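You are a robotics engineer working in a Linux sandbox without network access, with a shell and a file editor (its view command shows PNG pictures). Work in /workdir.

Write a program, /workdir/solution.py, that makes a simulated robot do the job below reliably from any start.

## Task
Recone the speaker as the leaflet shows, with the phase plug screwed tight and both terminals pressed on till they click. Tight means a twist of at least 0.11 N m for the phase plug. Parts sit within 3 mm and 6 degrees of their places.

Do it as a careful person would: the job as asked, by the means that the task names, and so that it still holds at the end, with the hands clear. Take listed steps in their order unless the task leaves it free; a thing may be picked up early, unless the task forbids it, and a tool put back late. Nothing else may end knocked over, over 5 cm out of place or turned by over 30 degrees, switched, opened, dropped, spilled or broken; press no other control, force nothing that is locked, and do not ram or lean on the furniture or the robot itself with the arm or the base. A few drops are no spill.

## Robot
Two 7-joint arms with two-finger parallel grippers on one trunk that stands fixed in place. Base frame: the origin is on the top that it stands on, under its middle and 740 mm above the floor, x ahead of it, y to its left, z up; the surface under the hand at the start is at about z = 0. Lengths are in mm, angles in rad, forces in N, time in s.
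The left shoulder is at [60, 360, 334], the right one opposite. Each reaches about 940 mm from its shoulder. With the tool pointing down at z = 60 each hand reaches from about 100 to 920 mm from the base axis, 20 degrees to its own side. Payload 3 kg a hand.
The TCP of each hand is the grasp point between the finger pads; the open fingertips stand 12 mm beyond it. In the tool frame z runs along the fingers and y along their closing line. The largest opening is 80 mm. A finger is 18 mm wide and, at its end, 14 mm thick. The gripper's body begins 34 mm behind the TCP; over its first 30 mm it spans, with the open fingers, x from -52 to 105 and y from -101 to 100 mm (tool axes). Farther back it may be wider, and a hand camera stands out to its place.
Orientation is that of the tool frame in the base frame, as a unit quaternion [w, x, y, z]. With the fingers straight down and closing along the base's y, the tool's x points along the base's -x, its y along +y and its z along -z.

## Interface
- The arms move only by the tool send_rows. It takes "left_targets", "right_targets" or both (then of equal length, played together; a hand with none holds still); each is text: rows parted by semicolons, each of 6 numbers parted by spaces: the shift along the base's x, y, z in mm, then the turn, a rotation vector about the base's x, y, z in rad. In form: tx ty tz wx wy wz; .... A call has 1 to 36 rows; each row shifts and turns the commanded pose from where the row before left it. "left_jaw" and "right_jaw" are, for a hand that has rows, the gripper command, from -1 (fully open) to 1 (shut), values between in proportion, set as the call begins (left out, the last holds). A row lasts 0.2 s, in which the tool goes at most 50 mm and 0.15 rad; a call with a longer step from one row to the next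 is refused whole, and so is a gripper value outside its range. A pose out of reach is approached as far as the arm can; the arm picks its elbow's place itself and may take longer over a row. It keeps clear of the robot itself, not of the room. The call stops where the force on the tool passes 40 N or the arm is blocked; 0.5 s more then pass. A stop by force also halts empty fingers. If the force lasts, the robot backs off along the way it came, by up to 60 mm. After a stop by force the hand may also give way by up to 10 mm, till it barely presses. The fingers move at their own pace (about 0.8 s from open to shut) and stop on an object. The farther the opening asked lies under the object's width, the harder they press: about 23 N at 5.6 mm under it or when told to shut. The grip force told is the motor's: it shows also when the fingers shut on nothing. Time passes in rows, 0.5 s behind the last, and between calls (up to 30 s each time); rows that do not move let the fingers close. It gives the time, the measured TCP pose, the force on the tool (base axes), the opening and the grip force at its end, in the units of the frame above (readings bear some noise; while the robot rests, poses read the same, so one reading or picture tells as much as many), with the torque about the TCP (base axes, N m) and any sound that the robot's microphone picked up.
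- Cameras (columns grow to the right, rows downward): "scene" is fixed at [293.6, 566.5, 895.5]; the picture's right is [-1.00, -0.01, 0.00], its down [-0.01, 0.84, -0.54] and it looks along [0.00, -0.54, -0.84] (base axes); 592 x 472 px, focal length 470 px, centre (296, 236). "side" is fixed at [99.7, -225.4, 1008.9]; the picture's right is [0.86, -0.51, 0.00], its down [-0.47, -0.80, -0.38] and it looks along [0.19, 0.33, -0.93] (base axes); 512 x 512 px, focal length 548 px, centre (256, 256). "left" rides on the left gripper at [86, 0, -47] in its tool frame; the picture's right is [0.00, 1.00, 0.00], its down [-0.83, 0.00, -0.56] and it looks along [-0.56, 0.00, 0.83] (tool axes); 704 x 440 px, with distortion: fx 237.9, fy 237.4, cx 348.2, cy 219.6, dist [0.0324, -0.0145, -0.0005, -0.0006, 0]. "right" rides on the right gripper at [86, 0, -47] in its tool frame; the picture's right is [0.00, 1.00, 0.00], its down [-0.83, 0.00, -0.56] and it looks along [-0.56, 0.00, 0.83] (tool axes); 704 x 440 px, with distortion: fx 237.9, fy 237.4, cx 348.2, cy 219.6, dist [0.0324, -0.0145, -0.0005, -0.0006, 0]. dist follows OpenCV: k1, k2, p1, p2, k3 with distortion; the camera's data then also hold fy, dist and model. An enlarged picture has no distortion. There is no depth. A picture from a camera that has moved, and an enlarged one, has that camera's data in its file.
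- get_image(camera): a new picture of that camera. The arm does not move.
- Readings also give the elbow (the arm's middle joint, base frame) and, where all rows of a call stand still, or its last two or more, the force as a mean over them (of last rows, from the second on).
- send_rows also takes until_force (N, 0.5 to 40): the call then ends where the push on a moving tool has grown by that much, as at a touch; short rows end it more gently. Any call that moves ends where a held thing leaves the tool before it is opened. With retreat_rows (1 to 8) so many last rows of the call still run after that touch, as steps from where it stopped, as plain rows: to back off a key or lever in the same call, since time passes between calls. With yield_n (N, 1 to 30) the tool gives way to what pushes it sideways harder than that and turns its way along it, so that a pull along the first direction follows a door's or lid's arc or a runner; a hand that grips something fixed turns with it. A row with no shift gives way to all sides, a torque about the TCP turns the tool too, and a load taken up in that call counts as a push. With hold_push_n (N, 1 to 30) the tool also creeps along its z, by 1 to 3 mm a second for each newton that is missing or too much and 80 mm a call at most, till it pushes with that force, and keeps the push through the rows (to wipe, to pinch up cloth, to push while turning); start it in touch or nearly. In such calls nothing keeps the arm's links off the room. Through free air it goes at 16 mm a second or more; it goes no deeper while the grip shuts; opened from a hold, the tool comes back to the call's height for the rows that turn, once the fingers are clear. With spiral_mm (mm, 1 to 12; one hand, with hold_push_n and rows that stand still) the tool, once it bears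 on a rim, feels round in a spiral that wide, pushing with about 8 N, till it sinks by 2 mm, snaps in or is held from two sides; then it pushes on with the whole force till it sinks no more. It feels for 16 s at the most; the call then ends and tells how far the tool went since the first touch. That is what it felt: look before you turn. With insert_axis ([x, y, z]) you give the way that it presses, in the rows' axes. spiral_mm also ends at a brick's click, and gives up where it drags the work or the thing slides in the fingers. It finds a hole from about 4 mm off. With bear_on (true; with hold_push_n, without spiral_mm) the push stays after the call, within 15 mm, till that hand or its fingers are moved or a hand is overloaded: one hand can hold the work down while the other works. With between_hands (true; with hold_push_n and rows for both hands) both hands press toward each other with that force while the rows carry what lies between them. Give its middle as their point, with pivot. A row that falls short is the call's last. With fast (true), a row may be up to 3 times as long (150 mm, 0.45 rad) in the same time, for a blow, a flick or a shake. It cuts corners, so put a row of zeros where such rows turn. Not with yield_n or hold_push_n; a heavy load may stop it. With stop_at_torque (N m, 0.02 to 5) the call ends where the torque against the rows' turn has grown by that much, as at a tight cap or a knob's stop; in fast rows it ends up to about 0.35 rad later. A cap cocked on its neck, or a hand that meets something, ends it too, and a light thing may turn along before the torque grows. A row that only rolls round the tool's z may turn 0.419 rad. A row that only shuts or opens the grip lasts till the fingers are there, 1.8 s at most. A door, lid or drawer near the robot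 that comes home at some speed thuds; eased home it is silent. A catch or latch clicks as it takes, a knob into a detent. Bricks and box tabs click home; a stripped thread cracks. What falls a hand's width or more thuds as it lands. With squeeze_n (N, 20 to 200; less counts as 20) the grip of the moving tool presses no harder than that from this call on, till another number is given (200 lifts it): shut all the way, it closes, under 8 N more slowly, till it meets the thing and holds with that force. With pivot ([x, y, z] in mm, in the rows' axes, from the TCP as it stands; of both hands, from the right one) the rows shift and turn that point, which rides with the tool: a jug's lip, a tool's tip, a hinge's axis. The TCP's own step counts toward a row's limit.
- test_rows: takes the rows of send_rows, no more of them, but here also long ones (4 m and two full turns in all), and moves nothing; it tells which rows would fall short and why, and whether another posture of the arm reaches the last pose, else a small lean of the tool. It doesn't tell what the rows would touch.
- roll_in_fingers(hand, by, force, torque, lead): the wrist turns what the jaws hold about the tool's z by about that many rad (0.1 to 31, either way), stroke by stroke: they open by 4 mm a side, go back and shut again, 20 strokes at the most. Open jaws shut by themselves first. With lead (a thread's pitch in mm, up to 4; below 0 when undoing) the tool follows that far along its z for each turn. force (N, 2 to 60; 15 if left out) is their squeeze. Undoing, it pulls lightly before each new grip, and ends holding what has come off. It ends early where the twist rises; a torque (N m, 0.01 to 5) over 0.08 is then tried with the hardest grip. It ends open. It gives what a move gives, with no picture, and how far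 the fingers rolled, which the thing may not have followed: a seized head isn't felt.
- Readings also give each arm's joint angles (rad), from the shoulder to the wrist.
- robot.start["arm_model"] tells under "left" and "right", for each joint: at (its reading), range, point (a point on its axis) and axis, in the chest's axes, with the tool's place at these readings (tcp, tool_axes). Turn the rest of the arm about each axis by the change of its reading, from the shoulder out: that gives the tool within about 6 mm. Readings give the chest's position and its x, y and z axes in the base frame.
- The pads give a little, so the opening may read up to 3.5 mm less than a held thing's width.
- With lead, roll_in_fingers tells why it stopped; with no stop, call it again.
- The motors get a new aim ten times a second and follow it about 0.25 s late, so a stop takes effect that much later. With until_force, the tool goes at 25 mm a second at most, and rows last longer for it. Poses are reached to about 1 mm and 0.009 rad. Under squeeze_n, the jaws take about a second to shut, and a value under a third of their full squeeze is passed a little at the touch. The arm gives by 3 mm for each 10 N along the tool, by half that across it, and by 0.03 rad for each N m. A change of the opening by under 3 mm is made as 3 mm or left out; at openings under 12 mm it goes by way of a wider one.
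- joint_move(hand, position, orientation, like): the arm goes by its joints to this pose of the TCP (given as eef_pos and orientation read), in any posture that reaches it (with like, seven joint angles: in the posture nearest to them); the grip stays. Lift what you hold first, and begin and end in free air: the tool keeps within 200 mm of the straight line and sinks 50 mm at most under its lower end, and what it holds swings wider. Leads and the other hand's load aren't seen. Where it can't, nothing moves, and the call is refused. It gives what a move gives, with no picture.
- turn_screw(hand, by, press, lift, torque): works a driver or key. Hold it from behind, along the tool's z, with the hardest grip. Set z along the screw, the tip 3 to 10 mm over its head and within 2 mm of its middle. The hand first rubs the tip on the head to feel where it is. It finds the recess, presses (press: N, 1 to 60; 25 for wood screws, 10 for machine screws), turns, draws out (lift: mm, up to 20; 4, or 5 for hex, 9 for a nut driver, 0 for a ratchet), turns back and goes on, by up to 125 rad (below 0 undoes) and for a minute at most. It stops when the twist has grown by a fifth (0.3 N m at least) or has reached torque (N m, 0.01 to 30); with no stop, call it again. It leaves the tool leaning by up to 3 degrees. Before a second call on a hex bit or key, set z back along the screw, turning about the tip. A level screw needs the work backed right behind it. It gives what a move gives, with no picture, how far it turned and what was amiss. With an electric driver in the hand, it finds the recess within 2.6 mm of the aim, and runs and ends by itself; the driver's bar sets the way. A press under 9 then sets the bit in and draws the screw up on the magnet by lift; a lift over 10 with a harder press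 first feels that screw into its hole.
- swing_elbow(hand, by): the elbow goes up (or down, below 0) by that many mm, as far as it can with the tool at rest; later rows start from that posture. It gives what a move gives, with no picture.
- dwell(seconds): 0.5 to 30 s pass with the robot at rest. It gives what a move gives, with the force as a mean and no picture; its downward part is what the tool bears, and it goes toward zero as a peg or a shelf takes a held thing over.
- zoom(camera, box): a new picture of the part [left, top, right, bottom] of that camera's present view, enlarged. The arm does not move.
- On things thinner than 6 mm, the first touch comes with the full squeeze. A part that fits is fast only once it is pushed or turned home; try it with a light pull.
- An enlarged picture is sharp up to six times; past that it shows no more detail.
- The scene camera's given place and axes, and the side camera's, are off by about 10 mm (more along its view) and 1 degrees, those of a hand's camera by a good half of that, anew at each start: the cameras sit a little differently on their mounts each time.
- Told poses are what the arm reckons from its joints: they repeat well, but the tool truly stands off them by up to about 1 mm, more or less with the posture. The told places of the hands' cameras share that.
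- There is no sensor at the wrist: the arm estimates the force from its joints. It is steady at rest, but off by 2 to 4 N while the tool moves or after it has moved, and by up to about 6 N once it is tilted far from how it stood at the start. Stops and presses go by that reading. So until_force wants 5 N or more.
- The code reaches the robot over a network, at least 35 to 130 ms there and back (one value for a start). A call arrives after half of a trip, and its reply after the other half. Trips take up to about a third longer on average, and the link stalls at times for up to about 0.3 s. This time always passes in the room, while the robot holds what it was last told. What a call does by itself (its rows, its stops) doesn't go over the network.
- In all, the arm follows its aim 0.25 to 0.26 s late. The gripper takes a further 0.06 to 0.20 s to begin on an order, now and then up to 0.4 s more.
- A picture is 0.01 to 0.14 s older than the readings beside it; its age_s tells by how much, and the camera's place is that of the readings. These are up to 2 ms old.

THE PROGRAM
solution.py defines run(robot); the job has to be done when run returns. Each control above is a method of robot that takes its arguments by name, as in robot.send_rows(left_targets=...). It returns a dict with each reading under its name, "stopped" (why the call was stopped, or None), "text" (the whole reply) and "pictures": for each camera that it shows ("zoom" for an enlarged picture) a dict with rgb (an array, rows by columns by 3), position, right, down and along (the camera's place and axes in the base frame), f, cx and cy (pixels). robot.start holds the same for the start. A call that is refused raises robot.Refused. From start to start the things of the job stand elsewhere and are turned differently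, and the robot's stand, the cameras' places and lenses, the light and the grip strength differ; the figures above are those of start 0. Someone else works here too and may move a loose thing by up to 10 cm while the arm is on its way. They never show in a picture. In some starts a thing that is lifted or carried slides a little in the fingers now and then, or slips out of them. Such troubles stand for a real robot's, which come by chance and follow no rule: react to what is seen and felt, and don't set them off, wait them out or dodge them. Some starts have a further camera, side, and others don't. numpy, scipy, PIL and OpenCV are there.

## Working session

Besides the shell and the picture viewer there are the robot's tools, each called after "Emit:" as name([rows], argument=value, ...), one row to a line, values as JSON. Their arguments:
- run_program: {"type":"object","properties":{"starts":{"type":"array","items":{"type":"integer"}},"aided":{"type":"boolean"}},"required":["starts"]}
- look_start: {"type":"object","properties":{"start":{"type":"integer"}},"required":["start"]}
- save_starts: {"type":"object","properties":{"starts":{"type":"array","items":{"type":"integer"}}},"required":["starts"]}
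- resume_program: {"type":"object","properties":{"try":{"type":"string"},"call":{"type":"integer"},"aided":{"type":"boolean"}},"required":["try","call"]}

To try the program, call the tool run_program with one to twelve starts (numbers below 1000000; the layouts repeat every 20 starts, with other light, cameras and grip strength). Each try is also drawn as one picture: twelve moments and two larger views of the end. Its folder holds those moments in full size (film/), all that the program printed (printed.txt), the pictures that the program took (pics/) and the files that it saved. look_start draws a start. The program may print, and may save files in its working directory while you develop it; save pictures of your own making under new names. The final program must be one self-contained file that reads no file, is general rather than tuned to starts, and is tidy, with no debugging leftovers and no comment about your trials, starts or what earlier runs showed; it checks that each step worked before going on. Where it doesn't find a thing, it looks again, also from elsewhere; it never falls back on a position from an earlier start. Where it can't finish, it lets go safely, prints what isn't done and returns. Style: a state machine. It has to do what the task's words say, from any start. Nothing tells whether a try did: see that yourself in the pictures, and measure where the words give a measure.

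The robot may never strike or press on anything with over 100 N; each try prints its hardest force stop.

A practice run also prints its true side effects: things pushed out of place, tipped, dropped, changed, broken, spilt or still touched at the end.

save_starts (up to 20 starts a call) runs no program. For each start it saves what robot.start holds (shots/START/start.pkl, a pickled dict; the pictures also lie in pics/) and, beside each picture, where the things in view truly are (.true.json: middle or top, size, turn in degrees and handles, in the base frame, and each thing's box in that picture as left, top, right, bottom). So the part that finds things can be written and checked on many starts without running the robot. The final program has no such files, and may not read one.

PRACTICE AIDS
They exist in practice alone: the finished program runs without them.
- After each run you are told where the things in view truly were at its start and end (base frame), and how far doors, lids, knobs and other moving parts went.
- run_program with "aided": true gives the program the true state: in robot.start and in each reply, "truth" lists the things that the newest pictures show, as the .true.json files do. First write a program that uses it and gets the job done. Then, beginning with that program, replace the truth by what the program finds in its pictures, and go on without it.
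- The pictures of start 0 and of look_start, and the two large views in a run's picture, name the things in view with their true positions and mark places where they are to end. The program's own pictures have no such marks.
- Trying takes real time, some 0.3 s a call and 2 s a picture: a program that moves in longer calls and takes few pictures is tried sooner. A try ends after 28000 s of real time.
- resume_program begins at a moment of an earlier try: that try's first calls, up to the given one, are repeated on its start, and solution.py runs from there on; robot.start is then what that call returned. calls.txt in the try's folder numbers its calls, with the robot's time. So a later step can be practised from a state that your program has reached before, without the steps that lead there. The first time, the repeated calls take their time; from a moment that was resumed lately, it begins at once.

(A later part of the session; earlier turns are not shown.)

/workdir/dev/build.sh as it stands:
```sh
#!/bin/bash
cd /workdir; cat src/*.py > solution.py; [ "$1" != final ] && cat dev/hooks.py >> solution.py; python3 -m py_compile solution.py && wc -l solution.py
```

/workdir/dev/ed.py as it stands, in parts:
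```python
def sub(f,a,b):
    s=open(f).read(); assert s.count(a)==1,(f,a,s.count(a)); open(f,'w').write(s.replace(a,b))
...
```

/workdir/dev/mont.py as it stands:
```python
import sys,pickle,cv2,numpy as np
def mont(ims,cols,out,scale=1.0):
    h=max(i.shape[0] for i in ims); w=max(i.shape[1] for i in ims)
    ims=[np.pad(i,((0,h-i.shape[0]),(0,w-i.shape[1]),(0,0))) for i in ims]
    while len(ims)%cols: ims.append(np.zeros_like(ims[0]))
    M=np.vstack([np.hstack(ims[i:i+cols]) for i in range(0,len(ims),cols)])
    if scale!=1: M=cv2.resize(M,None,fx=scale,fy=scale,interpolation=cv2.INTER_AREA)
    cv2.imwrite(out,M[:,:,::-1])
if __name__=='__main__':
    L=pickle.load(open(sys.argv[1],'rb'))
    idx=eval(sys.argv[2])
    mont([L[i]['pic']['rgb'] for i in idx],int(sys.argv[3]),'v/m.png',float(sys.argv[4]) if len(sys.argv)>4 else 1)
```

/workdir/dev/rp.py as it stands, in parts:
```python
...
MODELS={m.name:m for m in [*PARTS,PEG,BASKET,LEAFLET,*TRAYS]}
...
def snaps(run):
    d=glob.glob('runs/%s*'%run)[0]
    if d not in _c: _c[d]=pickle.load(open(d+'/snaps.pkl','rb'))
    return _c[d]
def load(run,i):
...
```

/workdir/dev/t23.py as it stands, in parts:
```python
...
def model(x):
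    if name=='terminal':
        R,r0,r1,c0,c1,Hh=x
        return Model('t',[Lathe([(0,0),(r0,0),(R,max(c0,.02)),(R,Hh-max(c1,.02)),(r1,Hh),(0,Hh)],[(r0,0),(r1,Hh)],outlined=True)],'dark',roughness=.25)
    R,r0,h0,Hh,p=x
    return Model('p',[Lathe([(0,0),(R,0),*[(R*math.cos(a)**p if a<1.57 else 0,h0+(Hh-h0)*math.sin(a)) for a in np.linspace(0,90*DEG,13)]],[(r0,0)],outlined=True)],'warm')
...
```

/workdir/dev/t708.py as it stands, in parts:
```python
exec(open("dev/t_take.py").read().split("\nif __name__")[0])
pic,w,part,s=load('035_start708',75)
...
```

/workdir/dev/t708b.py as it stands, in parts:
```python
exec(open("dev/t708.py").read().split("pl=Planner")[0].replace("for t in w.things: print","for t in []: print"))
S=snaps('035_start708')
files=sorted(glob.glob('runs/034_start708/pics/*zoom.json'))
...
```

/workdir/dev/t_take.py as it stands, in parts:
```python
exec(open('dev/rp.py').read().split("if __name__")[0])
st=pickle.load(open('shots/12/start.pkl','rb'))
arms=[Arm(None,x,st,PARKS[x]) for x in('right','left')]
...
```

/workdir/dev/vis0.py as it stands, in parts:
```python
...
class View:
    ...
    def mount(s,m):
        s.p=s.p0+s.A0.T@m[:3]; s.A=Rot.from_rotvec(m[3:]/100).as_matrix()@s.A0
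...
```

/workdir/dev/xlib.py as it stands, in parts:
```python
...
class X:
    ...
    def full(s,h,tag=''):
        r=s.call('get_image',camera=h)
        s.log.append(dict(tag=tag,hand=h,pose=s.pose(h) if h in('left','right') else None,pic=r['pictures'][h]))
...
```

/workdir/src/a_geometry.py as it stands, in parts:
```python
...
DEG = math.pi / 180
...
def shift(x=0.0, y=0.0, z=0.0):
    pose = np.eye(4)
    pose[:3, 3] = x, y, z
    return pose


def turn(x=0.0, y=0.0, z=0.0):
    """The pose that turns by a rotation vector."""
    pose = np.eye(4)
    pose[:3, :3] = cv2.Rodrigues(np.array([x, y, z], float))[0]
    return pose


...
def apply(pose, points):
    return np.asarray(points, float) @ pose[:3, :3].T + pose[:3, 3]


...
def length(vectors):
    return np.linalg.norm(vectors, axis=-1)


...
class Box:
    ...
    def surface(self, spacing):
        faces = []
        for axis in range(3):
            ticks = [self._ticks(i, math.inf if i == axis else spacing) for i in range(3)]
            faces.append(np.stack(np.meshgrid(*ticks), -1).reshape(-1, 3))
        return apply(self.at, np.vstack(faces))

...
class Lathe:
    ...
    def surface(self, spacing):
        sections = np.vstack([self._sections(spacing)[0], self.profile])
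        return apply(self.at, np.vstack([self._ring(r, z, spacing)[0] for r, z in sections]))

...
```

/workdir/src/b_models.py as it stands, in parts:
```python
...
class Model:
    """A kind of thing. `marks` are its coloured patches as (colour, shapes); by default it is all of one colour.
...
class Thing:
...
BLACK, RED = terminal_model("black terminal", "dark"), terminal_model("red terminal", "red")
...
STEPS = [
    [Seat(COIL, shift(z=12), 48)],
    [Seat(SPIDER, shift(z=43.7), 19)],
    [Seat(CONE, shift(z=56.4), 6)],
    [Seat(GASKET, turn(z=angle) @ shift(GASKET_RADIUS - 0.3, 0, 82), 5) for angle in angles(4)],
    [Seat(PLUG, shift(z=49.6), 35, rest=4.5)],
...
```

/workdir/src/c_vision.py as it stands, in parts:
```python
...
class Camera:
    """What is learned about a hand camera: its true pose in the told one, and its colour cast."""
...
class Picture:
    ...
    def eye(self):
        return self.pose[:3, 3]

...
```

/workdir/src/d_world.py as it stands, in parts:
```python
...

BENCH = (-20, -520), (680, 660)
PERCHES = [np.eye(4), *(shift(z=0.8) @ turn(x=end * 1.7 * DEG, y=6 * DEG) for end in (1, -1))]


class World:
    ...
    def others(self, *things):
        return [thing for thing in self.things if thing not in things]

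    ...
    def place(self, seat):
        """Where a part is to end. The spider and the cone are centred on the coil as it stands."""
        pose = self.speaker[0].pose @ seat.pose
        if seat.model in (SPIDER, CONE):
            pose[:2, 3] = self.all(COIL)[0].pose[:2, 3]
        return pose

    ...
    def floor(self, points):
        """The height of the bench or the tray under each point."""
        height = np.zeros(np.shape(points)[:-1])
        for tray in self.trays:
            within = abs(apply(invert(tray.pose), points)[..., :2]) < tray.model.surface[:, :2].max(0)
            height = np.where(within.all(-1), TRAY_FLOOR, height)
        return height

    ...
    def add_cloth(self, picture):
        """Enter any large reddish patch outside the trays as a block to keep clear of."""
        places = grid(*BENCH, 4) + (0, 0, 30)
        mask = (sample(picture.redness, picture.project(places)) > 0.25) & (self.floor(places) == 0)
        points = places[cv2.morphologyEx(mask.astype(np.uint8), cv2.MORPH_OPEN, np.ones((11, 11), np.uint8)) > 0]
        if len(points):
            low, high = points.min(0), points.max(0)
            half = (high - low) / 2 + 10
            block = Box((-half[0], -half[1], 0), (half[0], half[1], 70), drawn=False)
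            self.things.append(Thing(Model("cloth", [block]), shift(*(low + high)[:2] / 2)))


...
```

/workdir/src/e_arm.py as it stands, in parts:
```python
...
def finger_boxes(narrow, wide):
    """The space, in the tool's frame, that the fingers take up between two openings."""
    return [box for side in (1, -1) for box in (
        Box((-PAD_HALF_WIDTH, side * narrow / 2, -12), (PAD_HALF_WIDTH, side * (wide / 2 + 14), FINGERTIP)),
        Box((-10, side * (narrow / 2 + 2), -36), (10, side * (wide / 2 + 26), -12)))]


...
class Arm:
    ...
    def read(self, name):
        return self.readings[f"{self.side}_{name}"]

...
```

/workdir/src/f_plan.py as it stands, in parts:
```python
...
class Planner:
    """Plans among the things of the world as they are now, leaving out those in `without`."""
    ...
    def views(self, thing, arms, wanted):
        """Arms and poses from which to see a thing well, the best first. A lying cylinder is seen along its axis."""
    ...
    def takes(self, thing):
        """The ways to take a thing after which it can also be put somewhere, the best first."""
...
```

View /workdir/v/m.png

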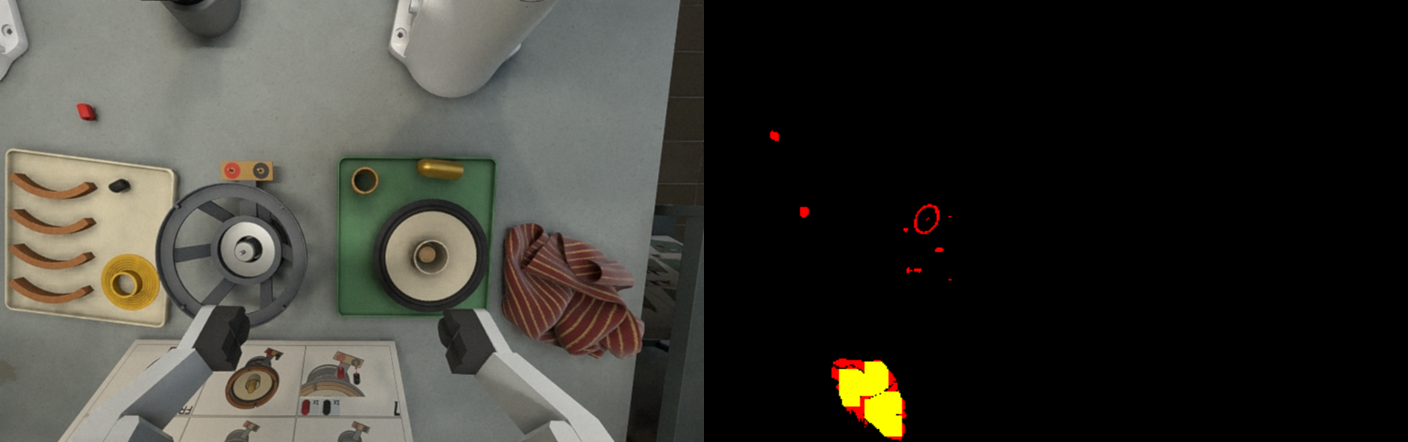

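```bash
cd /workdir && nproc && sed -n 1,200p src/b_models.py
```

```text
2


# ---------------------------------------------------------------------------------------------
# The things of the job. A part's origin is at its foot and its z axis points up when it is seated.
# ---------------------------------------------------------------------------------------------

@dataclass(frozen=True)
class Grip:
    """How a part is taken from above: the tool's height over its foot, the fingers' openings, and how far
    the part stands ahead of the pads' middle."""
    height: float
    width: float
    approach: float
    release: float
    ahead: float = 0.0


@dataclass(eq=False)
class Model:
    """A kind of thing. `marks` are its coloured patches as (colour, shapes); by default it is all of one colour.
    `contrast` is how clearly its edges show at best."""
    name: str
    shapes: list
    colour: str = None
    margin: float = 3.0
    yaws: float = 0.0
    stock: int = 1
    grip: Grip = None
    rolls: bool = False
    roughness: float = 0.25
    contrast: float = 1.0
    marks: list = None

    def __post_init__(self):
        self.marks = self.marks or [(self.colour, self.shapes)]
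        self.surface = np.vstack([shape.surface(1.5) for shape in self.shapes])
        self.sparse = self.surface[::len(self.surface) // 600 + 1]
        self.height = self.surface[:, 2].max()
        self.radius = length(self.surface[:, :2]).max()
        self.reach = length(self.surface - (0, 0, self.height / 2)).max()

    @cached_property
    def marked(self):
        """Points all over the first mark."""
        return np.vstack([shape.surface(self.radius / 8) for shape in self.marks[0][1]])

    @cached_property
    def rests(self):
        """The ways in which it rests on a flat top: (pose, the range of turns that look different, probes)."""
        rests = [(np.eye(4), self.yaws)]
        if self.rolls:
            rests.append((shift(-self.height / 2, 0, self.radius) @ turn(y=90 * DEG), 360 * DEG))
        return [(pose, yaws, [self._probes(shapes, pose) for _, shapes in self.marks]) for pose, yaws in rests]

    def _probes(self, shapes, pose):
        """Points just inside and just outside of the shapes' outline, seen from above."""
        points = apply(pose, np.vstack([shape.surface(1.0) for shape in shapes]))
        corner = points[:, :2].min(0) - 5
        cells = np.rint((points[:, :2] - corner) * 2).astype(int)
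        mask = np.zeros(cells.max(0)[::-1] + 10, np.uint8)
        mask[cells[:, 1], cells[:, 0]] = 1
        mask = cv2.morphologyEx(mask, cv2.MORPH_CLOSE, np.ones((4, 4), np.uint8))
        outline = max(cv2.findContours(mask, cv2.RETR_EXTERNAL, cv2.CHAIN_APPROX_NONE)[0], key=len)[:, 0] / 2
        chosen = np.linspace(0, len(outline), 32, endpoint=False).astype(int)
        inward = (np.roll(outline, -5, 0) - np.roll(outline, 5, 0))[chosen, ::-1] * [1, -1]
        inward = np.c_[inward / length(inward)[:, None], np.zeros(len(chosen))]
        rim = np.array([(*xy, points[length(points[:, :2] - xy) < 2.5, 2].mean()) for xy in outline[chosen] + corner])
        return np.array([rim + self.margin * inward, rim - self.margin * inward])


@dataclass(eq=False)
class Thing:
    model: Model
    pose: np.ndarray
    quality: float = 0.0

    @property
    def middle(self):
        return apply(self.pose, (0, 0, self.model.height / 2))

    @property
    def points(self):
        return apply(self.pose, self.model.sparse)

    @property
    def lies(self):
        """Whether it is a cylinder that lies on its side."""
        return self.model.rolls and abs(self.pose[2, 2]) < 0.8

    def become(self, other):
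        self.pose, self.quality = other.pose, other.quality

    def nudged(self, step):
        """The same thing, shifted and turned about its middle in base axes."""
        return Thing(self.model, shift(*self.middle) @ nudge(step) @ shift(*-self.middle) @ self.pose)

    def flipped(self):
        """The same thing with its ends swapped."""
        return Thing(self.model, self.pose @ shift(z=self.model.height) @ turn(x=math.pi), self.quality)

    def overlaps(self, other):
        """Whether the two stand on much the same patch of the bench."""
        hulls = [cv2.convexHull(thing.points[:, :2].astype(np.float32)) for thing in (self, other)]
        return cv2.intersectConvexConvex(*hulls)[0] > 0.4 * min(map(cv2.contourArea, hulls))

    def meets(self, other):
        """Whether the two take up much the same space, at least in part."""
        near = length(self.middle - other.middle) < self.model.reach + other.model.reach
        return near and (length(self.points[::7, None] - other.points).min(1) < 3).mean() > 0.25

    def hides(self, points, eye):
        rays = points - eye
        near = length(np.cross(self.middle - eye, rays)) < length(rays) * self.model.reach
        if near.any():
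            back = invert(self.pose)
            points, eye = apply(back, points[near]), apply(back, eye)
            near[near] = np.any([shape.hides(points, eye) for shape in self.model.shapes], axis=0)
        return near


def tray_model(colour, half_x, half_y, contrast):
    shapes, corner = [], 12.0
    for quarter, (far, wide) in enumerate([(half_x, half_y), (half_y, half_x)] * 2):
        at, half = turn(z=quarter * 90 * DEG), wide - corner
        along_rim = at @ shift(far - 2, 0, TRAY_RIM - 2) @ turn(x=90 * DEG)
        shapes.append(Lathe([(2, -half), (2, half)], at=along_rim, outlined=True))
        shapes.append(Lathe([(corner, 0), (corner, TRAY_RIM), (corner - 4, TRAY_RIM), (corner - 4, 0)], span=45 * DEG,
                            at=at @ shift(far - corner, half) @ turn(z=45 * DEG)))
    top = Box((-half_x, -half_y, TRAY_RIM - 2), (half_x, half_y, TRAY_RIM - 2))
    return Model(colour + " tray", shapes, margin=8, yaws=180 * DEG, contrast=contrast, marks=[(colour, [top])])


def board_shapes(at):
    pins = [Lathe([(2, 0), (2, 7), (0, 10.3)], [(11.5, 0), (4, 0)], at=at @ shift(y=y)) for y in (20, -20)]
    return [Box((-12.5, -35.6, -3), (12.5, 35.6, 0), at), *pins]


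def along_gasket(angle):
    """The move that slides a gasket along its own arc."""
    return shift(-GASKET_RADIUS) @ turn(z=angle) @ shift(GASKET_RADIUS)


def terminal_model(name, colour):
    body = Lathe([(0, 0), (7.2, 0), (7.9, 0.7), (7.9, 19.1), (7.2, 19.8), (0, 19.8)],
                 [(7.2, 0.1), (7.2, 19.6)], outlined=True)
    return Model(name, [body], colour, grip=Grip(20, 15, 30, 24, ahead=3), rolls=True, roughness=0.35)


TRAY_FLOOR, TRAY_RIM = 5.0, 13.0
GASKET_RADIUS, GASKET_SPAN = 82.5, 0.745
BOARD_AT = shift(-111, 0, 34.2)
BLACK_PIN, RED_PIN = BOARD_AT @ shift(0.9, 20), BOARD_AT @ shift(0.9, -20)

BOARD = Model("terminal board", board_shapes(np.eye(4)))
BASKET = Model("basket", [
    Lathe([(91, 77.2), (91, 85.5), (89.5, 85.5), (89, 80.2), (74, 80.2), (74, 77.2), (91, 77.2)],
          [(91, 77.2), (91, 85.5), (89.6, 85.5), (74, 80.2), (74, 77.2)]),
    Lathe([(49, 0), (49, 43.6), (40, 43.6), (40, 33.6), (20, 33.6), (20, 12), (14.3, 12), (14.3, 47.6), (12.5, 49.6),
           (3, 49.6), (3, 59.6), (0, 59.6)],
          [(49, 43.6), (40, 43.6), (40, 33.6), (20, 33.6), (14.3, 47.6), (12.5, 49.6)]),
    *[Box((85.3, -1.9, 80.2), (89.4, 1.9, 85.5), turn(z=45 * DEG + angle)) for angle in angles(4)],
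    *board_shapes(BOARD_AT),
], yaws=360 * DEG, marks=[("red", [Lathe([(0, 0), (11.5, 0)], at=RED_PIN)]), ("cream", board_shapes(BOARD_AT)[:1])])
LEAFLET = Model("leaflet", [Box((0, -210, 0), (3, 210, 326), turn(y=36 * DEG))], margin=10, yaws=60 * DEG,
                marks=[("paper", [Box((0, -210, 0), (1, 210, 90), turn(y=36 * DEG))])])
TRAYS = [tray_model("cream", 125, 125, 0.9), tray_model("green", 125, 120, 0.7)]
PEG = Model("peg", [Lathe([(12, 0), (12, 12), (0, 12)], [(12, 0), (12, 12)], outlined=True)], "warm")

COIL = Model("voice coil", [Lathe([(14.9, 0), (16.7, 0), (16.7, 50), (14.9, 50), (14.9, 0)],
                                  [(16.7, 0), (16.7, 50), (14.9, 50)], outlined=True)],
             "warm", 2.5, grip=Grip(47, 32, 56, 42), rolls=True)
SPIDER = Model("spider", [Lathe([(17.3, 0), (46, 0), (46, 1), (20.4, 1), (20.4, 11.3), (17.3, 11.3), (17.3, 0)],
                                [(46, 0), (46, 1), (20.4, 11.3), (17.3, 11.3), (17.3, 0)])],
               "warm", 4, grip=Grip(17.5, 40, 60, 50))
SURROUND = Lathe([(66, 25.6), (71.5, 29), (77, 25.2), (84.5, 25.2)], [(66, 25.6), (84.5, 25.1)])
CONE = Model("cone", [Lathe([(17.3, 0), (40, 15), (66, 25.6)]), SURROUND,
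                      Lathe([(17.3, 4), (24.8, 27.6), (23.4, 27.9)], [(24.8, 27.6), (23.4, 27.9)])],
             margin=6, grip=Grip(33.5, 48, 64, 58), marks=[("dark", [SURROUND])])
GASKET = Model("gasket", [
    Lathe([(77, 0), (88, 0), (88, 12), (77, 12), (77, 0)], [(77, 0), (88, 0), (88, 12), (77, 12)],
          at=shift(-GASKET_RADIUS), span=GASKET_SPAN),
    *[Box((77, 0, 0), (88, -0.3 * end, 12), shift(-GASKET_RADIUS) @ turn(z=end * GASKET_SPAN)) for end in (1, -1)],
], "warm", yaws=360 * DEG, stock=4, grip=Grip(18.5, 10.5, 27, 19))
DOME = [(13 * math.cos(angle), 45.5 + 17.5 * math.sin(angle)) for angle in np.linspace(0, 90 * DEG, 13)]
PLUG = Model("phase plug", [Lathe([(0, 0), (13, 0), *DOME], [(13, 0)], outlined=True)], "warm",
             grip=Grip(50, 25, 46, 39), rolls=True)
BLACK, RED = terminal_model("black terminal", "dark"), terminal_model("red terminal", "red")
PARTS = [COIL, SPIDER, CONE, GASKET, PLUG, BLACK, RED]

MAST = Model("mast", [Box((-60, -32, 0), (34, 32, 70), drawn=False), Box((-60, -25, 0), (5, 25, 700), drawn=False),
                      Lathe([(45, 0), (45, 20), (0, 20)])])
ARM_BASE = Model("arm base", [Lathe([(75, 0), (75, 420), (0, 420)]), Box((-155, -95, 0), (15, 95, 100), drawn=False)])
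FIXTURES = [Thing(MAST, shift()), Thing(ARM_BASE, shift(60, 360)), Thing(ARM_BASE, shift(60, -360))]


@dataclass(frozen=True, eq=False)
class Seat:
    """A part's place in the basket. It may first touch `entry` above it, and is screwed or pressed down `rest`."""
    model: Model
    pose: np.ndarray
```

```bash
cd /workdir && cat dev/ed.py && python3 - <<'E'
exec(open('dev/ed.py').read())
sub(W,"""            half = (high - low) / 2 + 10
            block = Box((-half[0], -half[1], 0), (half[0], half[1], 70), drawn=False)
""","""            half = (high - low) / 2
            block = Box((-half[0], -half[1], 0), (half[0], half[1], CLOTH_HEIGHT), drawn=False)
""")
sub(W,"BENCH = (-20, -520), (680, 660)\n","BENCH = (-20, -520), (680, 660)\nCLOTH_HEIGHT = 42\n")
E
cat > dev/mc.py <<'E'
# Monte Carlo: a fallen cylinder anywhere on the bench: is there a take?
exec(open("dev/t_take.py").read().split("\nif __name__")[0])
import json
name,seed,count=sys.argv[1],int(sys.argv[2]),int(sys.argv[3])
pic,w,part,s=load('035_start708',75)
S=snaps('035_start708'); mount=[s for s in S if s['side']=='left'][-1]
f='runs/034_start708/pics/038_zoom.json'; j=json.load(open(f)); j['rgb']=cv2.imread(f.replace('json','png'))[:,:,::-1].copy()
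p=Picture(j,Camera(mount['mount'].copy(),mount['cast'],True),Thing(Model('fingers',finger_boxes(79,83)),shift(0,0,2000)))
w.things=[t for t in w.things if t.model.name!='cloth']; w.add_cloth(p)
w.things=[t for t in w.things if t.model not in (RED,BLACK)]
if name!='phase plug':
    w.seated[STEPS[4][0]]=part; part.pose=w.place(STEPS[4][0]); part=Thing(MODELS[name],np.eye(4)); w.things.append(part)
m=part.model; rng=np.random.default_rng(seed)
solid=np.vstack([apply(t.pose,t.model.surface) for t in w.others(part)]); solid=solid[solid[:,2]<2*m.radius+6]
from scipy.spatial import cKDTree
tree=cKDTree(solid)
def lay(x,y,h):
    part.pose=shift(x,y,w.floor(np.array([x,y,0.]))+m.radius)@turn(z=h)@turn(y=90*DEG)@shift(z=-m.height/2)
    ax=apply(part.pose,np.array([[0,0,z] for z in np.linspace(0,m.height,9)]))
    return tree.query(apply(part.pose,m.surface[::3]))[0].min()>1.2 and len(set(w.floor(ax)))==1
out=[]
while len(out)<count:
    x,y,h=rng.uniform(130,520),rng.uniform(-440,450),rng.uniform(0,2*math.pi)
    if not lay(x,y,h) or length(np.array([x-357,y-64]))<55: continue
    if rng.random()<0.6:
        d=np.array([-math.sin(h),math.cos(h)])
        for k in range(120):
            if lay(x+d[0],y+d[1],h): x,y=x+d[0],y+d[1]
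            else: break
        lay(x,y,h)
    t0=time.time(); k=next(Planner(arms,w,part).takes(part),None)
    v=next(Planner(arms,w).views(part,arms,190),None)
    out.append((x,y,h,None if k is None else k.purpose,v is not None,time.time()-t0))
pickle.dump((out,[(t.model.name,apply(t.pose,t.model.sparse)) for t in w.others(part)],m.height),open('/tmp/mc_%s_%d.pkl'%(name[:3],seed),'wb'))
print(name,Counter((o[3],o[4]) for o in out),'max time',max(o[5] for o in out))
E
cat > dev/mcp.py <<'E'
import pickle,sys,cv2,numpy as np,math
ims=[]
for f in sys.argv[1:]:
    out,things,H=pickle.load(open(f,'rb')); im=np.full((700,1200,3),255,np.uint8)
    P=lambda x,y:(int(650-y),int(700-x))
    for n,pts in things:
        for q in pts: cv2.circle(im,P(*q[:2]),1,(170,170,170),-1)
    for x,y,h,k,v,t in out:
        d=np.array([math.cos(h),math.sin(h)])*H/2; c=(0,0,255) if k is None else (255,0,255) if not v else (0,160,0) if k==1 else (255,120,0)
        cv2.arrowedLine(im,P(x-d[0],y-d[1]),P(x+d[0],y+d[1]),c,2 if k is None else 1,tipLength=0.15)
    ims.append(im[80:640])
cv2.imwrite('v/m.png',np.vstack(ims))
E
(OMP_NUM_THREADS=1 python3 dev/mc.py "phase plug" 1 250 & OMP_NUM_THREADS=1 python3 dev/mc.py "red terminal" 1 250; wait) && python3 dev/mcp.py /tmp/mc_pha_1.pkl /tmp/mc_red_1.pkl
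```

```text
def sub(f,a,b):
    s=open(f).read(); assert s.count(a)==1,(f,a,s.count(a)); open(f,'w').write(s.replace(a,b))
def between(f,a,b,new):
    s=open(f).read(); i=s.index(a); j=s.index(b,i) if b else len(s); open(f,'w').write(s[:i]+new+s[j:])
A,B,V,W,R,P,G=['/workdir/src/%s.py'%n for n in 'a_geometry b_models c_vision d_world e_arm f_plan g_job'.split()]
H='/workdir/dev/hooks.py'
red terminal Counter({(2, True): 158, (1, True): 57, (None, True): 35}) max time 0.8231911659240723
phase plug Counter({(2, True): 125, (1, True): 72, (None, True): 53}) max time 0.7616655826568604
```

View /workdir/v/m.png

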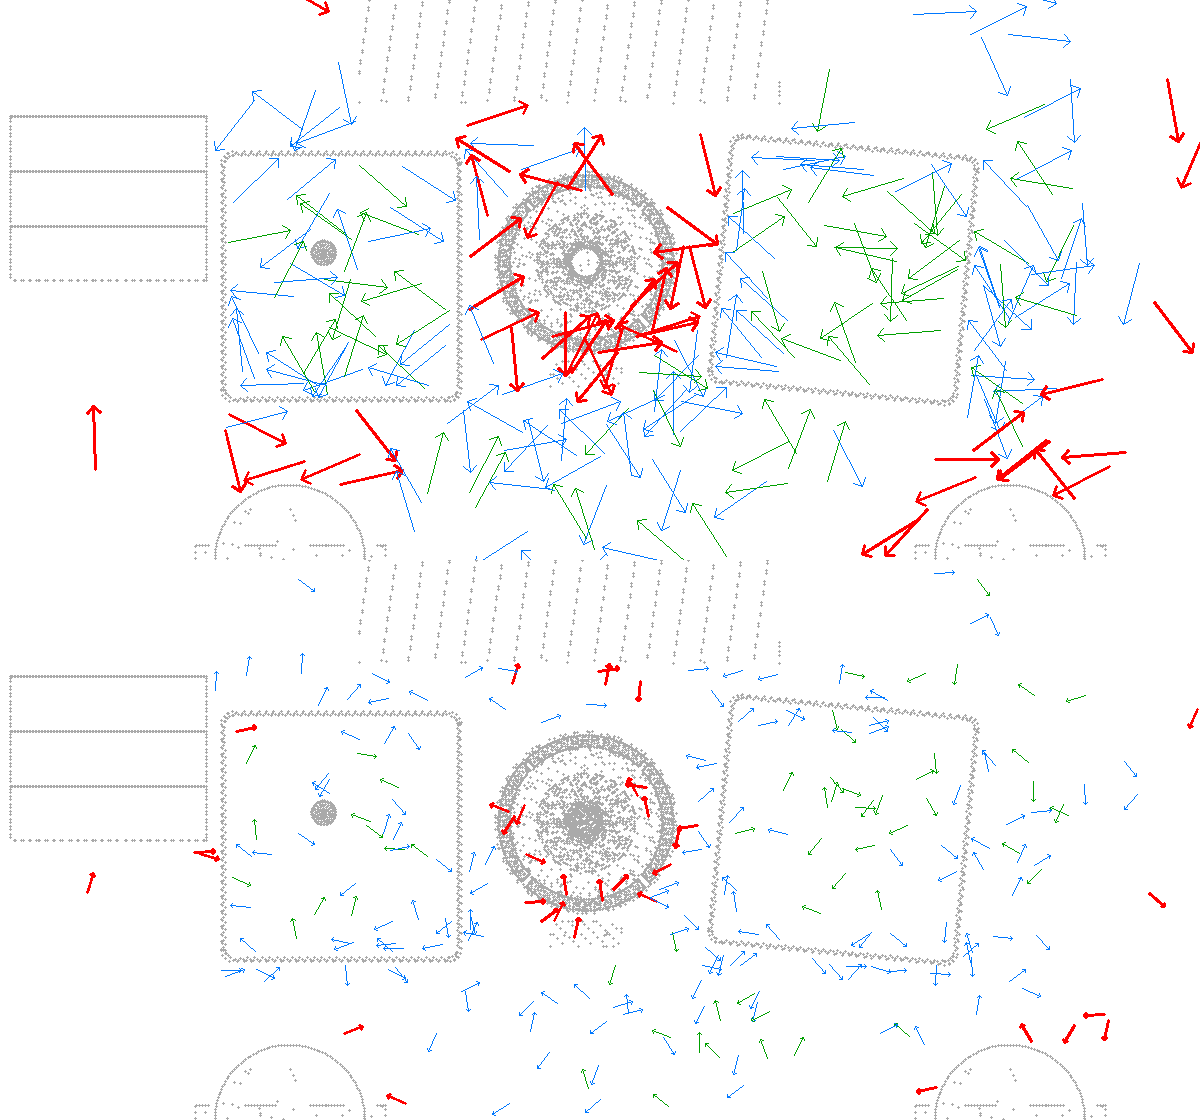

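```bash
cd /workdir && grep -n "black" runs/035_start708/dev.log | cut -c1-170 | head -20; awk '/INSPECT t=631/,/INSPECT t=638/' runs/035_start708/dev.log | cut -c1-170; awk '/INSPECT t=758/,/PICK/' runs/035_start708/dev.log | cut -c1-170; grep -h "black t\[" runs/03[0-3]*/dev.log | grep "^    black" | awk '{print}' | grep -v "err\[ *-\?[0-4]\.[0-9]* *-\?[0-4]\.[0-9]* " | cut -c1-150
```

```text
29:    black t[-5.7 65.5  9.9] z[  0   0 100] q0.51 err[-272.7  200.5   -3.1] tilt90
299:INSPECT t=631 cpu=58 black terminal 
302:  pin True black t[-29.1  41.9   9.9] z[  0   0 100] q0.57 err[-296.   176.9   -3.1] tilt90
303:APPROACH t=638 cpu=59 black terminal 
376:INSPECT t=758 cpu=66 black terminal 
379:  pin True black t[-63.8  24.4   7.9] z[100   0   0] q0.43 err[-330.8  159.4   -5.1] tilt90
380:APPROACH t=779 cpu=68 black terminal 
381:INSPECT t=779 cpu=68 black terminal 
383:SEARCH t=779 cpu=68 black terminal 
386:INSPECT t=797 cpu=70 black terminal 
389:  pin True black t[ 266.3 -135.2   12.9] z[ 44 -90   0] q0.83 err[-0.7 -0.2 -0.1] tilt90
390:APPROACH t=800 cpu=71 black terminal 
391:PICK t=806 cpu=71 black terminal T left w15 o30
393:  sees True black t[ 267.1 -135.7   12.9] z[ 44 -90   0] q0.81 err[ 0.1 -0.7 -0.2] tilt90
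395:  sees True black t[ 267.3 -135.9   12.8] z[ 44 -90   0] q0.75 err[ 0.3 -0.9 -0.2] tilt90
397:  hold True op 15.2 [-1.4  0.4 10.6] lean 90.4 black t[ 267.4 -136.5   65.9] z[ 44 -90  -1] q0.85 err[ 0.4 -0.5 -0.1] tilt90
398:SET_DOWN t=814 cpu=71 black terminal 
400:  hold True op 15.2 [-0.1  0.2 11. ] lean 12.3 black t[ 322.8 -150.4   44.3] z[-21  -1  98] q0.81 err[-0.2 -0.4  2.3] tilt12
402:RELEASE t=826 cpu=72 black terminal 
403:INSPECT t=829 cpu=72 black terminal 
INSPECT t=631 cpu=58 black terminal 
    pic 95 r (124.6 16.2 213.3 h160 t-11)
    pic 96 r (124.6 16.2 213.3 h160 t-11)
  pin True black t[-29.1  41.9   9.9] z[  0   0 100] q0.57 err[-296.   176.9   -3.1] tilt90
APPROACH t=638 cpu=59 black terminal 
INSPECT t=638 cpu=59 red terminal 
INSPECT t=758 cpu=66 black terminal 
    pic 117 r (110.8 41.0 212.8 h180 t-11)
    pic 118 r (110.8 41.0 212.8 h180 t-11)
  pin True black t[-63.8  24.4   7.9] z[100   0   0] q0.43 err[-330.8  159.4   -5.1] tilt90
APPROACH t=779 cpu=68 black terminal 
INSPECT t=779 cpu=68 black terminal 
    no travel r (-87.2 162.2 210.8 h-80 t-11)
SEARCH t=779 cpu=68 black terminal 
    no travel r (-87.2 162.2 208.9 h-80 t-11)
    pic 119 l (306.7 -158.9 132.6 h-60 t-6)
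INSPECT t=797 cpu=70 black terminal 
    pic 120 l (258.0 -121.9 124.1 h-60 t2)
    pic 121 l (258.0 -121.9 124.1 h-60 t2)
  pin True black t[ 266.3 -135.2   12.9] z[ 44 -90   0] q0.83 err[-0.7 -0.2 -0.1] tilt90
APPROACH t=800 cpu=71 black terminal 
PICK t=806 cpu=71 black terminal T left w15 o30
    black t[ 128.4 -108.7    7.9] z[-94  35   0] q0.58 err[ 2.4  6.3 -0.1] tilt90
    black t[-3.2 59.4  7.9] z[ -5 100   0] q0.60 err[-264.2  214.4   -5.1] tilt90
    black t[ -6.  -91.7   9.9] z[  0   0 100] q0.50 err[-177.    61.3    1.9] tilt90
```

```bash
cd /workdir && python3 dev/rp.py 035_start708 "[0,95,96,118]" 2 0.8 draw; sed -n '/^def propose/,/^def fitted_in_hand/p' src/c_vision.py | head -120
```

```text
def propose(picture, model, places):
    """For each way of resting, the poses at which the picture shows the model's colours, the likeliest first."""
    back = invert(picture.pose)
    colours = [picture.colour(name) for name, _ in model.marks]

    def shade(colour, seen, probes, yaw):
        offsets = (probes @ (back @ turn(z=yaw))[:3, :3].T).astype(np.float32)
        return sample(colour, picture.pixels(seen[:, None] + offsets))

    def best_first(rest, span, probes):
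        inner = probes[0][0]
        centre = (inner.min(0) + inner.max(0)) * (0.5, 0.5, 0)
        probes, radii = [pairs - centre for pairs in probes], length((inner - centre)[:, :2])
        tinted = sample(colours[0], picture.project(places + (0, 0, inner[:, 2].mean()))) > 0.5
        size = 2 * int(radii.min() / model.margin) + 3
        near = places[cv2.dilate(tinted.astype(np.uint8), np.ones((size, size), np.uint8)) > 0]
        seen = apply(back, near).astype(np.float32)
        widest = max(length(pairs[0, :, :2]).max() for pairs in probes)
        yaws = angles(int(span * widest / model.margin / 2) + 12 if span else 1, span) - span / 2
        scores = np.zeros((len(yaws), len(near)))
        for row, yaw in zip(scores, yaws):
            likely = shade(colours[0], seen, probes[0][0, ::7], yaw).mean(1) > 0.35
            for colour, (inside, outside) in zip(colours, probes):
                contrast = shade(colour, seen[likely], inside, yaw) * (1.25 - shade(colour, seen[likely], outside, yaw))
                row[likely] += contrast.mean(1) / len(colours)
        while scores.size and scores.max() > 0.3:
            yaw, place = np.unravel_index(scores.argmax(), scores.shape)
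            yield shift(*near[place]) @ turn(z=yaws[yaw]) @ shift(*-centre) @ rest
            scores[np.ix_(np.cos(yaws - yaws[yaw]) > 0.7, length(near - near[place]) < 4 * model.margin)] = 0

    return [best_first(*rest) for rest in model.rests]


def tint(picture, thing, others):
    """The share of the thing's first mark that has its colour in the picture."""
    colour, points = thing.model.marks[0][0], apply(thing.pose, thing.model.marked)
    pixels = picture.project(points[picture.shows(points, others)])
    return sample(picture.colour(colour), pixels).sum() / max(len(pixels), 1)


def coverage(pictures, thing):
    """How much of the thing's first mark lies on its colour in the pictures, hidden or not."""
    colour, points = thing.model.marks[0][0], apply(thing.pose, thing.model.marked)
    return np.mean([sample(picture.colour(colour), picture.project(points)).mean() for picture in pictures])


def on_its_colour(pictures, thing):
    """A copy of the thing, moved step by step to where the pictures have most of it on its colour."""
    steps = np.vstack([np.eye(6), -np.eye(6)]) / np.repeat([1, thing.model.reach], 3)
    for size in (10, 6, 6, 6, 3, 3, 3, 3, 1.5, 1.5, 1.5):
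        thing = max([thing, *map(thing.nudged, size * steps)], key=lambda trial: coverage(pictures, trial))
    return thing


def refined(picture, thing, others, reach, leaning=False):
    """A copy of the thing, fitted to the picture. A part's quality tells how well its colour matches, too."""
    thing = Thing(thing.model, thing.pose)
    sink, tilt = (6, 0.2) if leaning else (0.2 * (thing.model in PARTS) if picture.camera.calibrated else 8, 0)
    fit([picture], [thing], others, reach, [10, 10, sink, tilt, tilt, 0.2])
    if thing.model in PARTS:
        thing.quality *= min(1.0, tint(picture, thing, others) / 0.7)
    return thing


def centred(measured, planned):
    """A measured hold, once the pads have centred and straightened the thing between them as was planned."""
    return planned @ nudge(difference(np.eye(4), invert(planned) @ measured) * (1, 0, 1, 0, 1, 0))


def fitted_in_hand(picture, thing, others, tool, first_hold):
```

View /workdir/v/m.png

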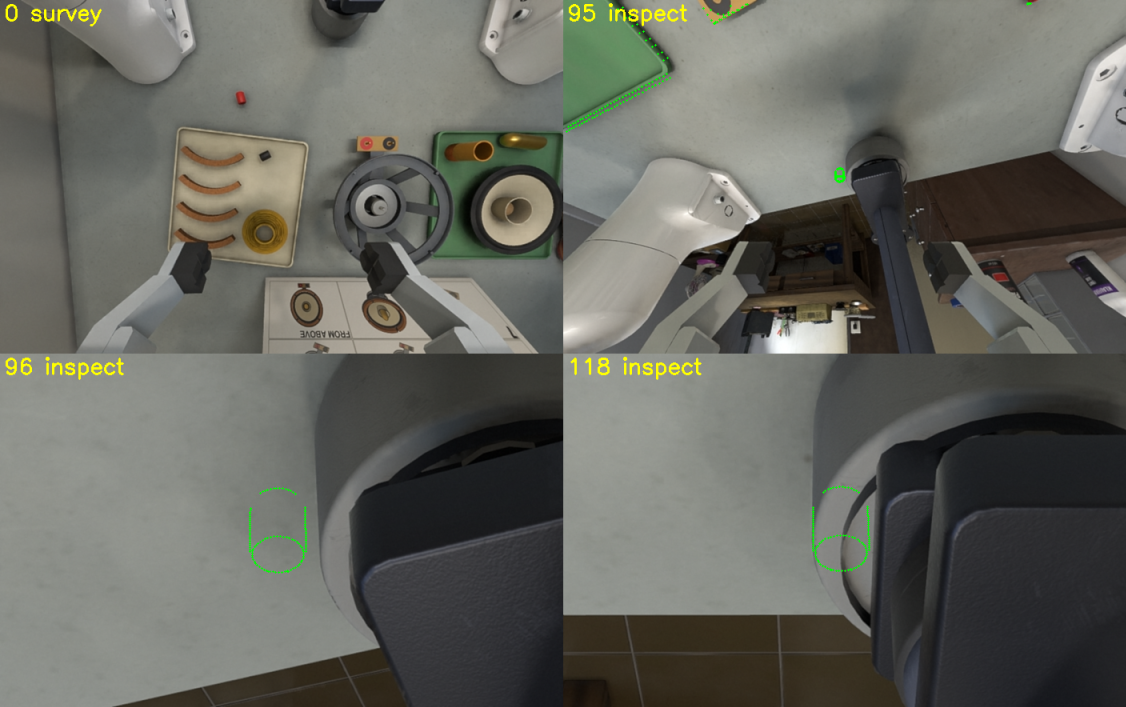

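```bash
cd /workdir && python3 - <<'E'
exec(open('dev/ed.py').read())
sub(W,"BENCH = (-20, -520), (680, 660)","BENCH = (50, -520), (680, 660)")
E
sed -n '200,230p' src/b_models.py; for f in runs/02[0-9]*/dev.log runs/03[0-5]*/dev.log; do awk -v f=$f '/^(PICK|CARRY|SET_DOWN|ALIGN|INSERT)/{st=$0} /^PICK/{pk=$0} /left the tool/{print f, "|", st, "|", pk, "|", $0}' $f; done | sed 's/runs\///; s/\/dev.log//; s/cpu=[0-9]*//g; s/: the held thing.*//; s/F \[[^]]*\]//' | cut -c1-200
```

```text
    pose: np.ndarray
    entry: float
    rest: float = 0.0


STEPS = [
    [Seat(COIL, shift(z=12), 48)],
    [Seat(SPIDER, shift(z=43.7), 19)],
    [Seat(CONE, shift(z=56.4), 6)],
    [Seat(GASKET, turn(z=angle) @ shift(GASKET_RADIUS - 0.3, 0, 82), 5) for angle in angles(4)],
    [Seat(PLUG, shift(z=49.6), 35, rest=4.5)],
    [Seat(BLACK, BLACK_PIN, 11, rest=1), Seat(RED, RED_PIN, 11, rest=1)],
]
026_start205 | SET_DOWN t=520  phase plug  | PICK t=512  phase plug T left w25 o46 |     ! send_rows (320.3 275.3 169.6 h60 t36)  op 0.0 stopped in row 3 (left hand)
028_start219 | SET_DOWN t=556  black terminal  | PICK t=548  black terminal T left w15 o30 |     ! send_rows (139.3 -227.8 134.2 h-117 t-29)  op 0.0 stopped in row 7 (left hand)
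029_start304 | PICK t=673  phase plug X right w25 o46 | PICK t=673  phase plug X right w25 o46 |     ! send_rows (263.1 373.8 72.4 h41 t-0)  op 0.0 stopped in row 4 (right hand)
031_start411 | CARRY t=468  phase plug  | PICK t=460  phase plug S right w25 o46 |     ! send_rows (262.4 261.2 170.8 h74 t-0)  op 0.0 stopped in row 1 (right hand)
031_start413 | PICK t=513  phase plug S right w25 o46 | PICK t=513  phase plug S right w25 o46 |     ! send_rows (288.3 155.8 108.2 h60 t-0)  op 0.0 stopped in row 3 (right hand)
032_start503 | SET_DOWN t=517  phase plug  | PICK t=510  phase plug T right w25 o46 |     ! send_rows (250.1 275.1 86.5 h77 t24)  op 0.0 stopped in row 8 (right hand)
033_start608 | SET_DOWN t=443  phase plug  | PICK t=435  phase plug X right w63 o80 |     ! send_rows (275.3 286.6 64.1 h115 t1)  op 14.1 stopped in row 15 (right hand)
```

```bash
cd /workdir && dev/build.sh
```

```text
1947 solution.py
```

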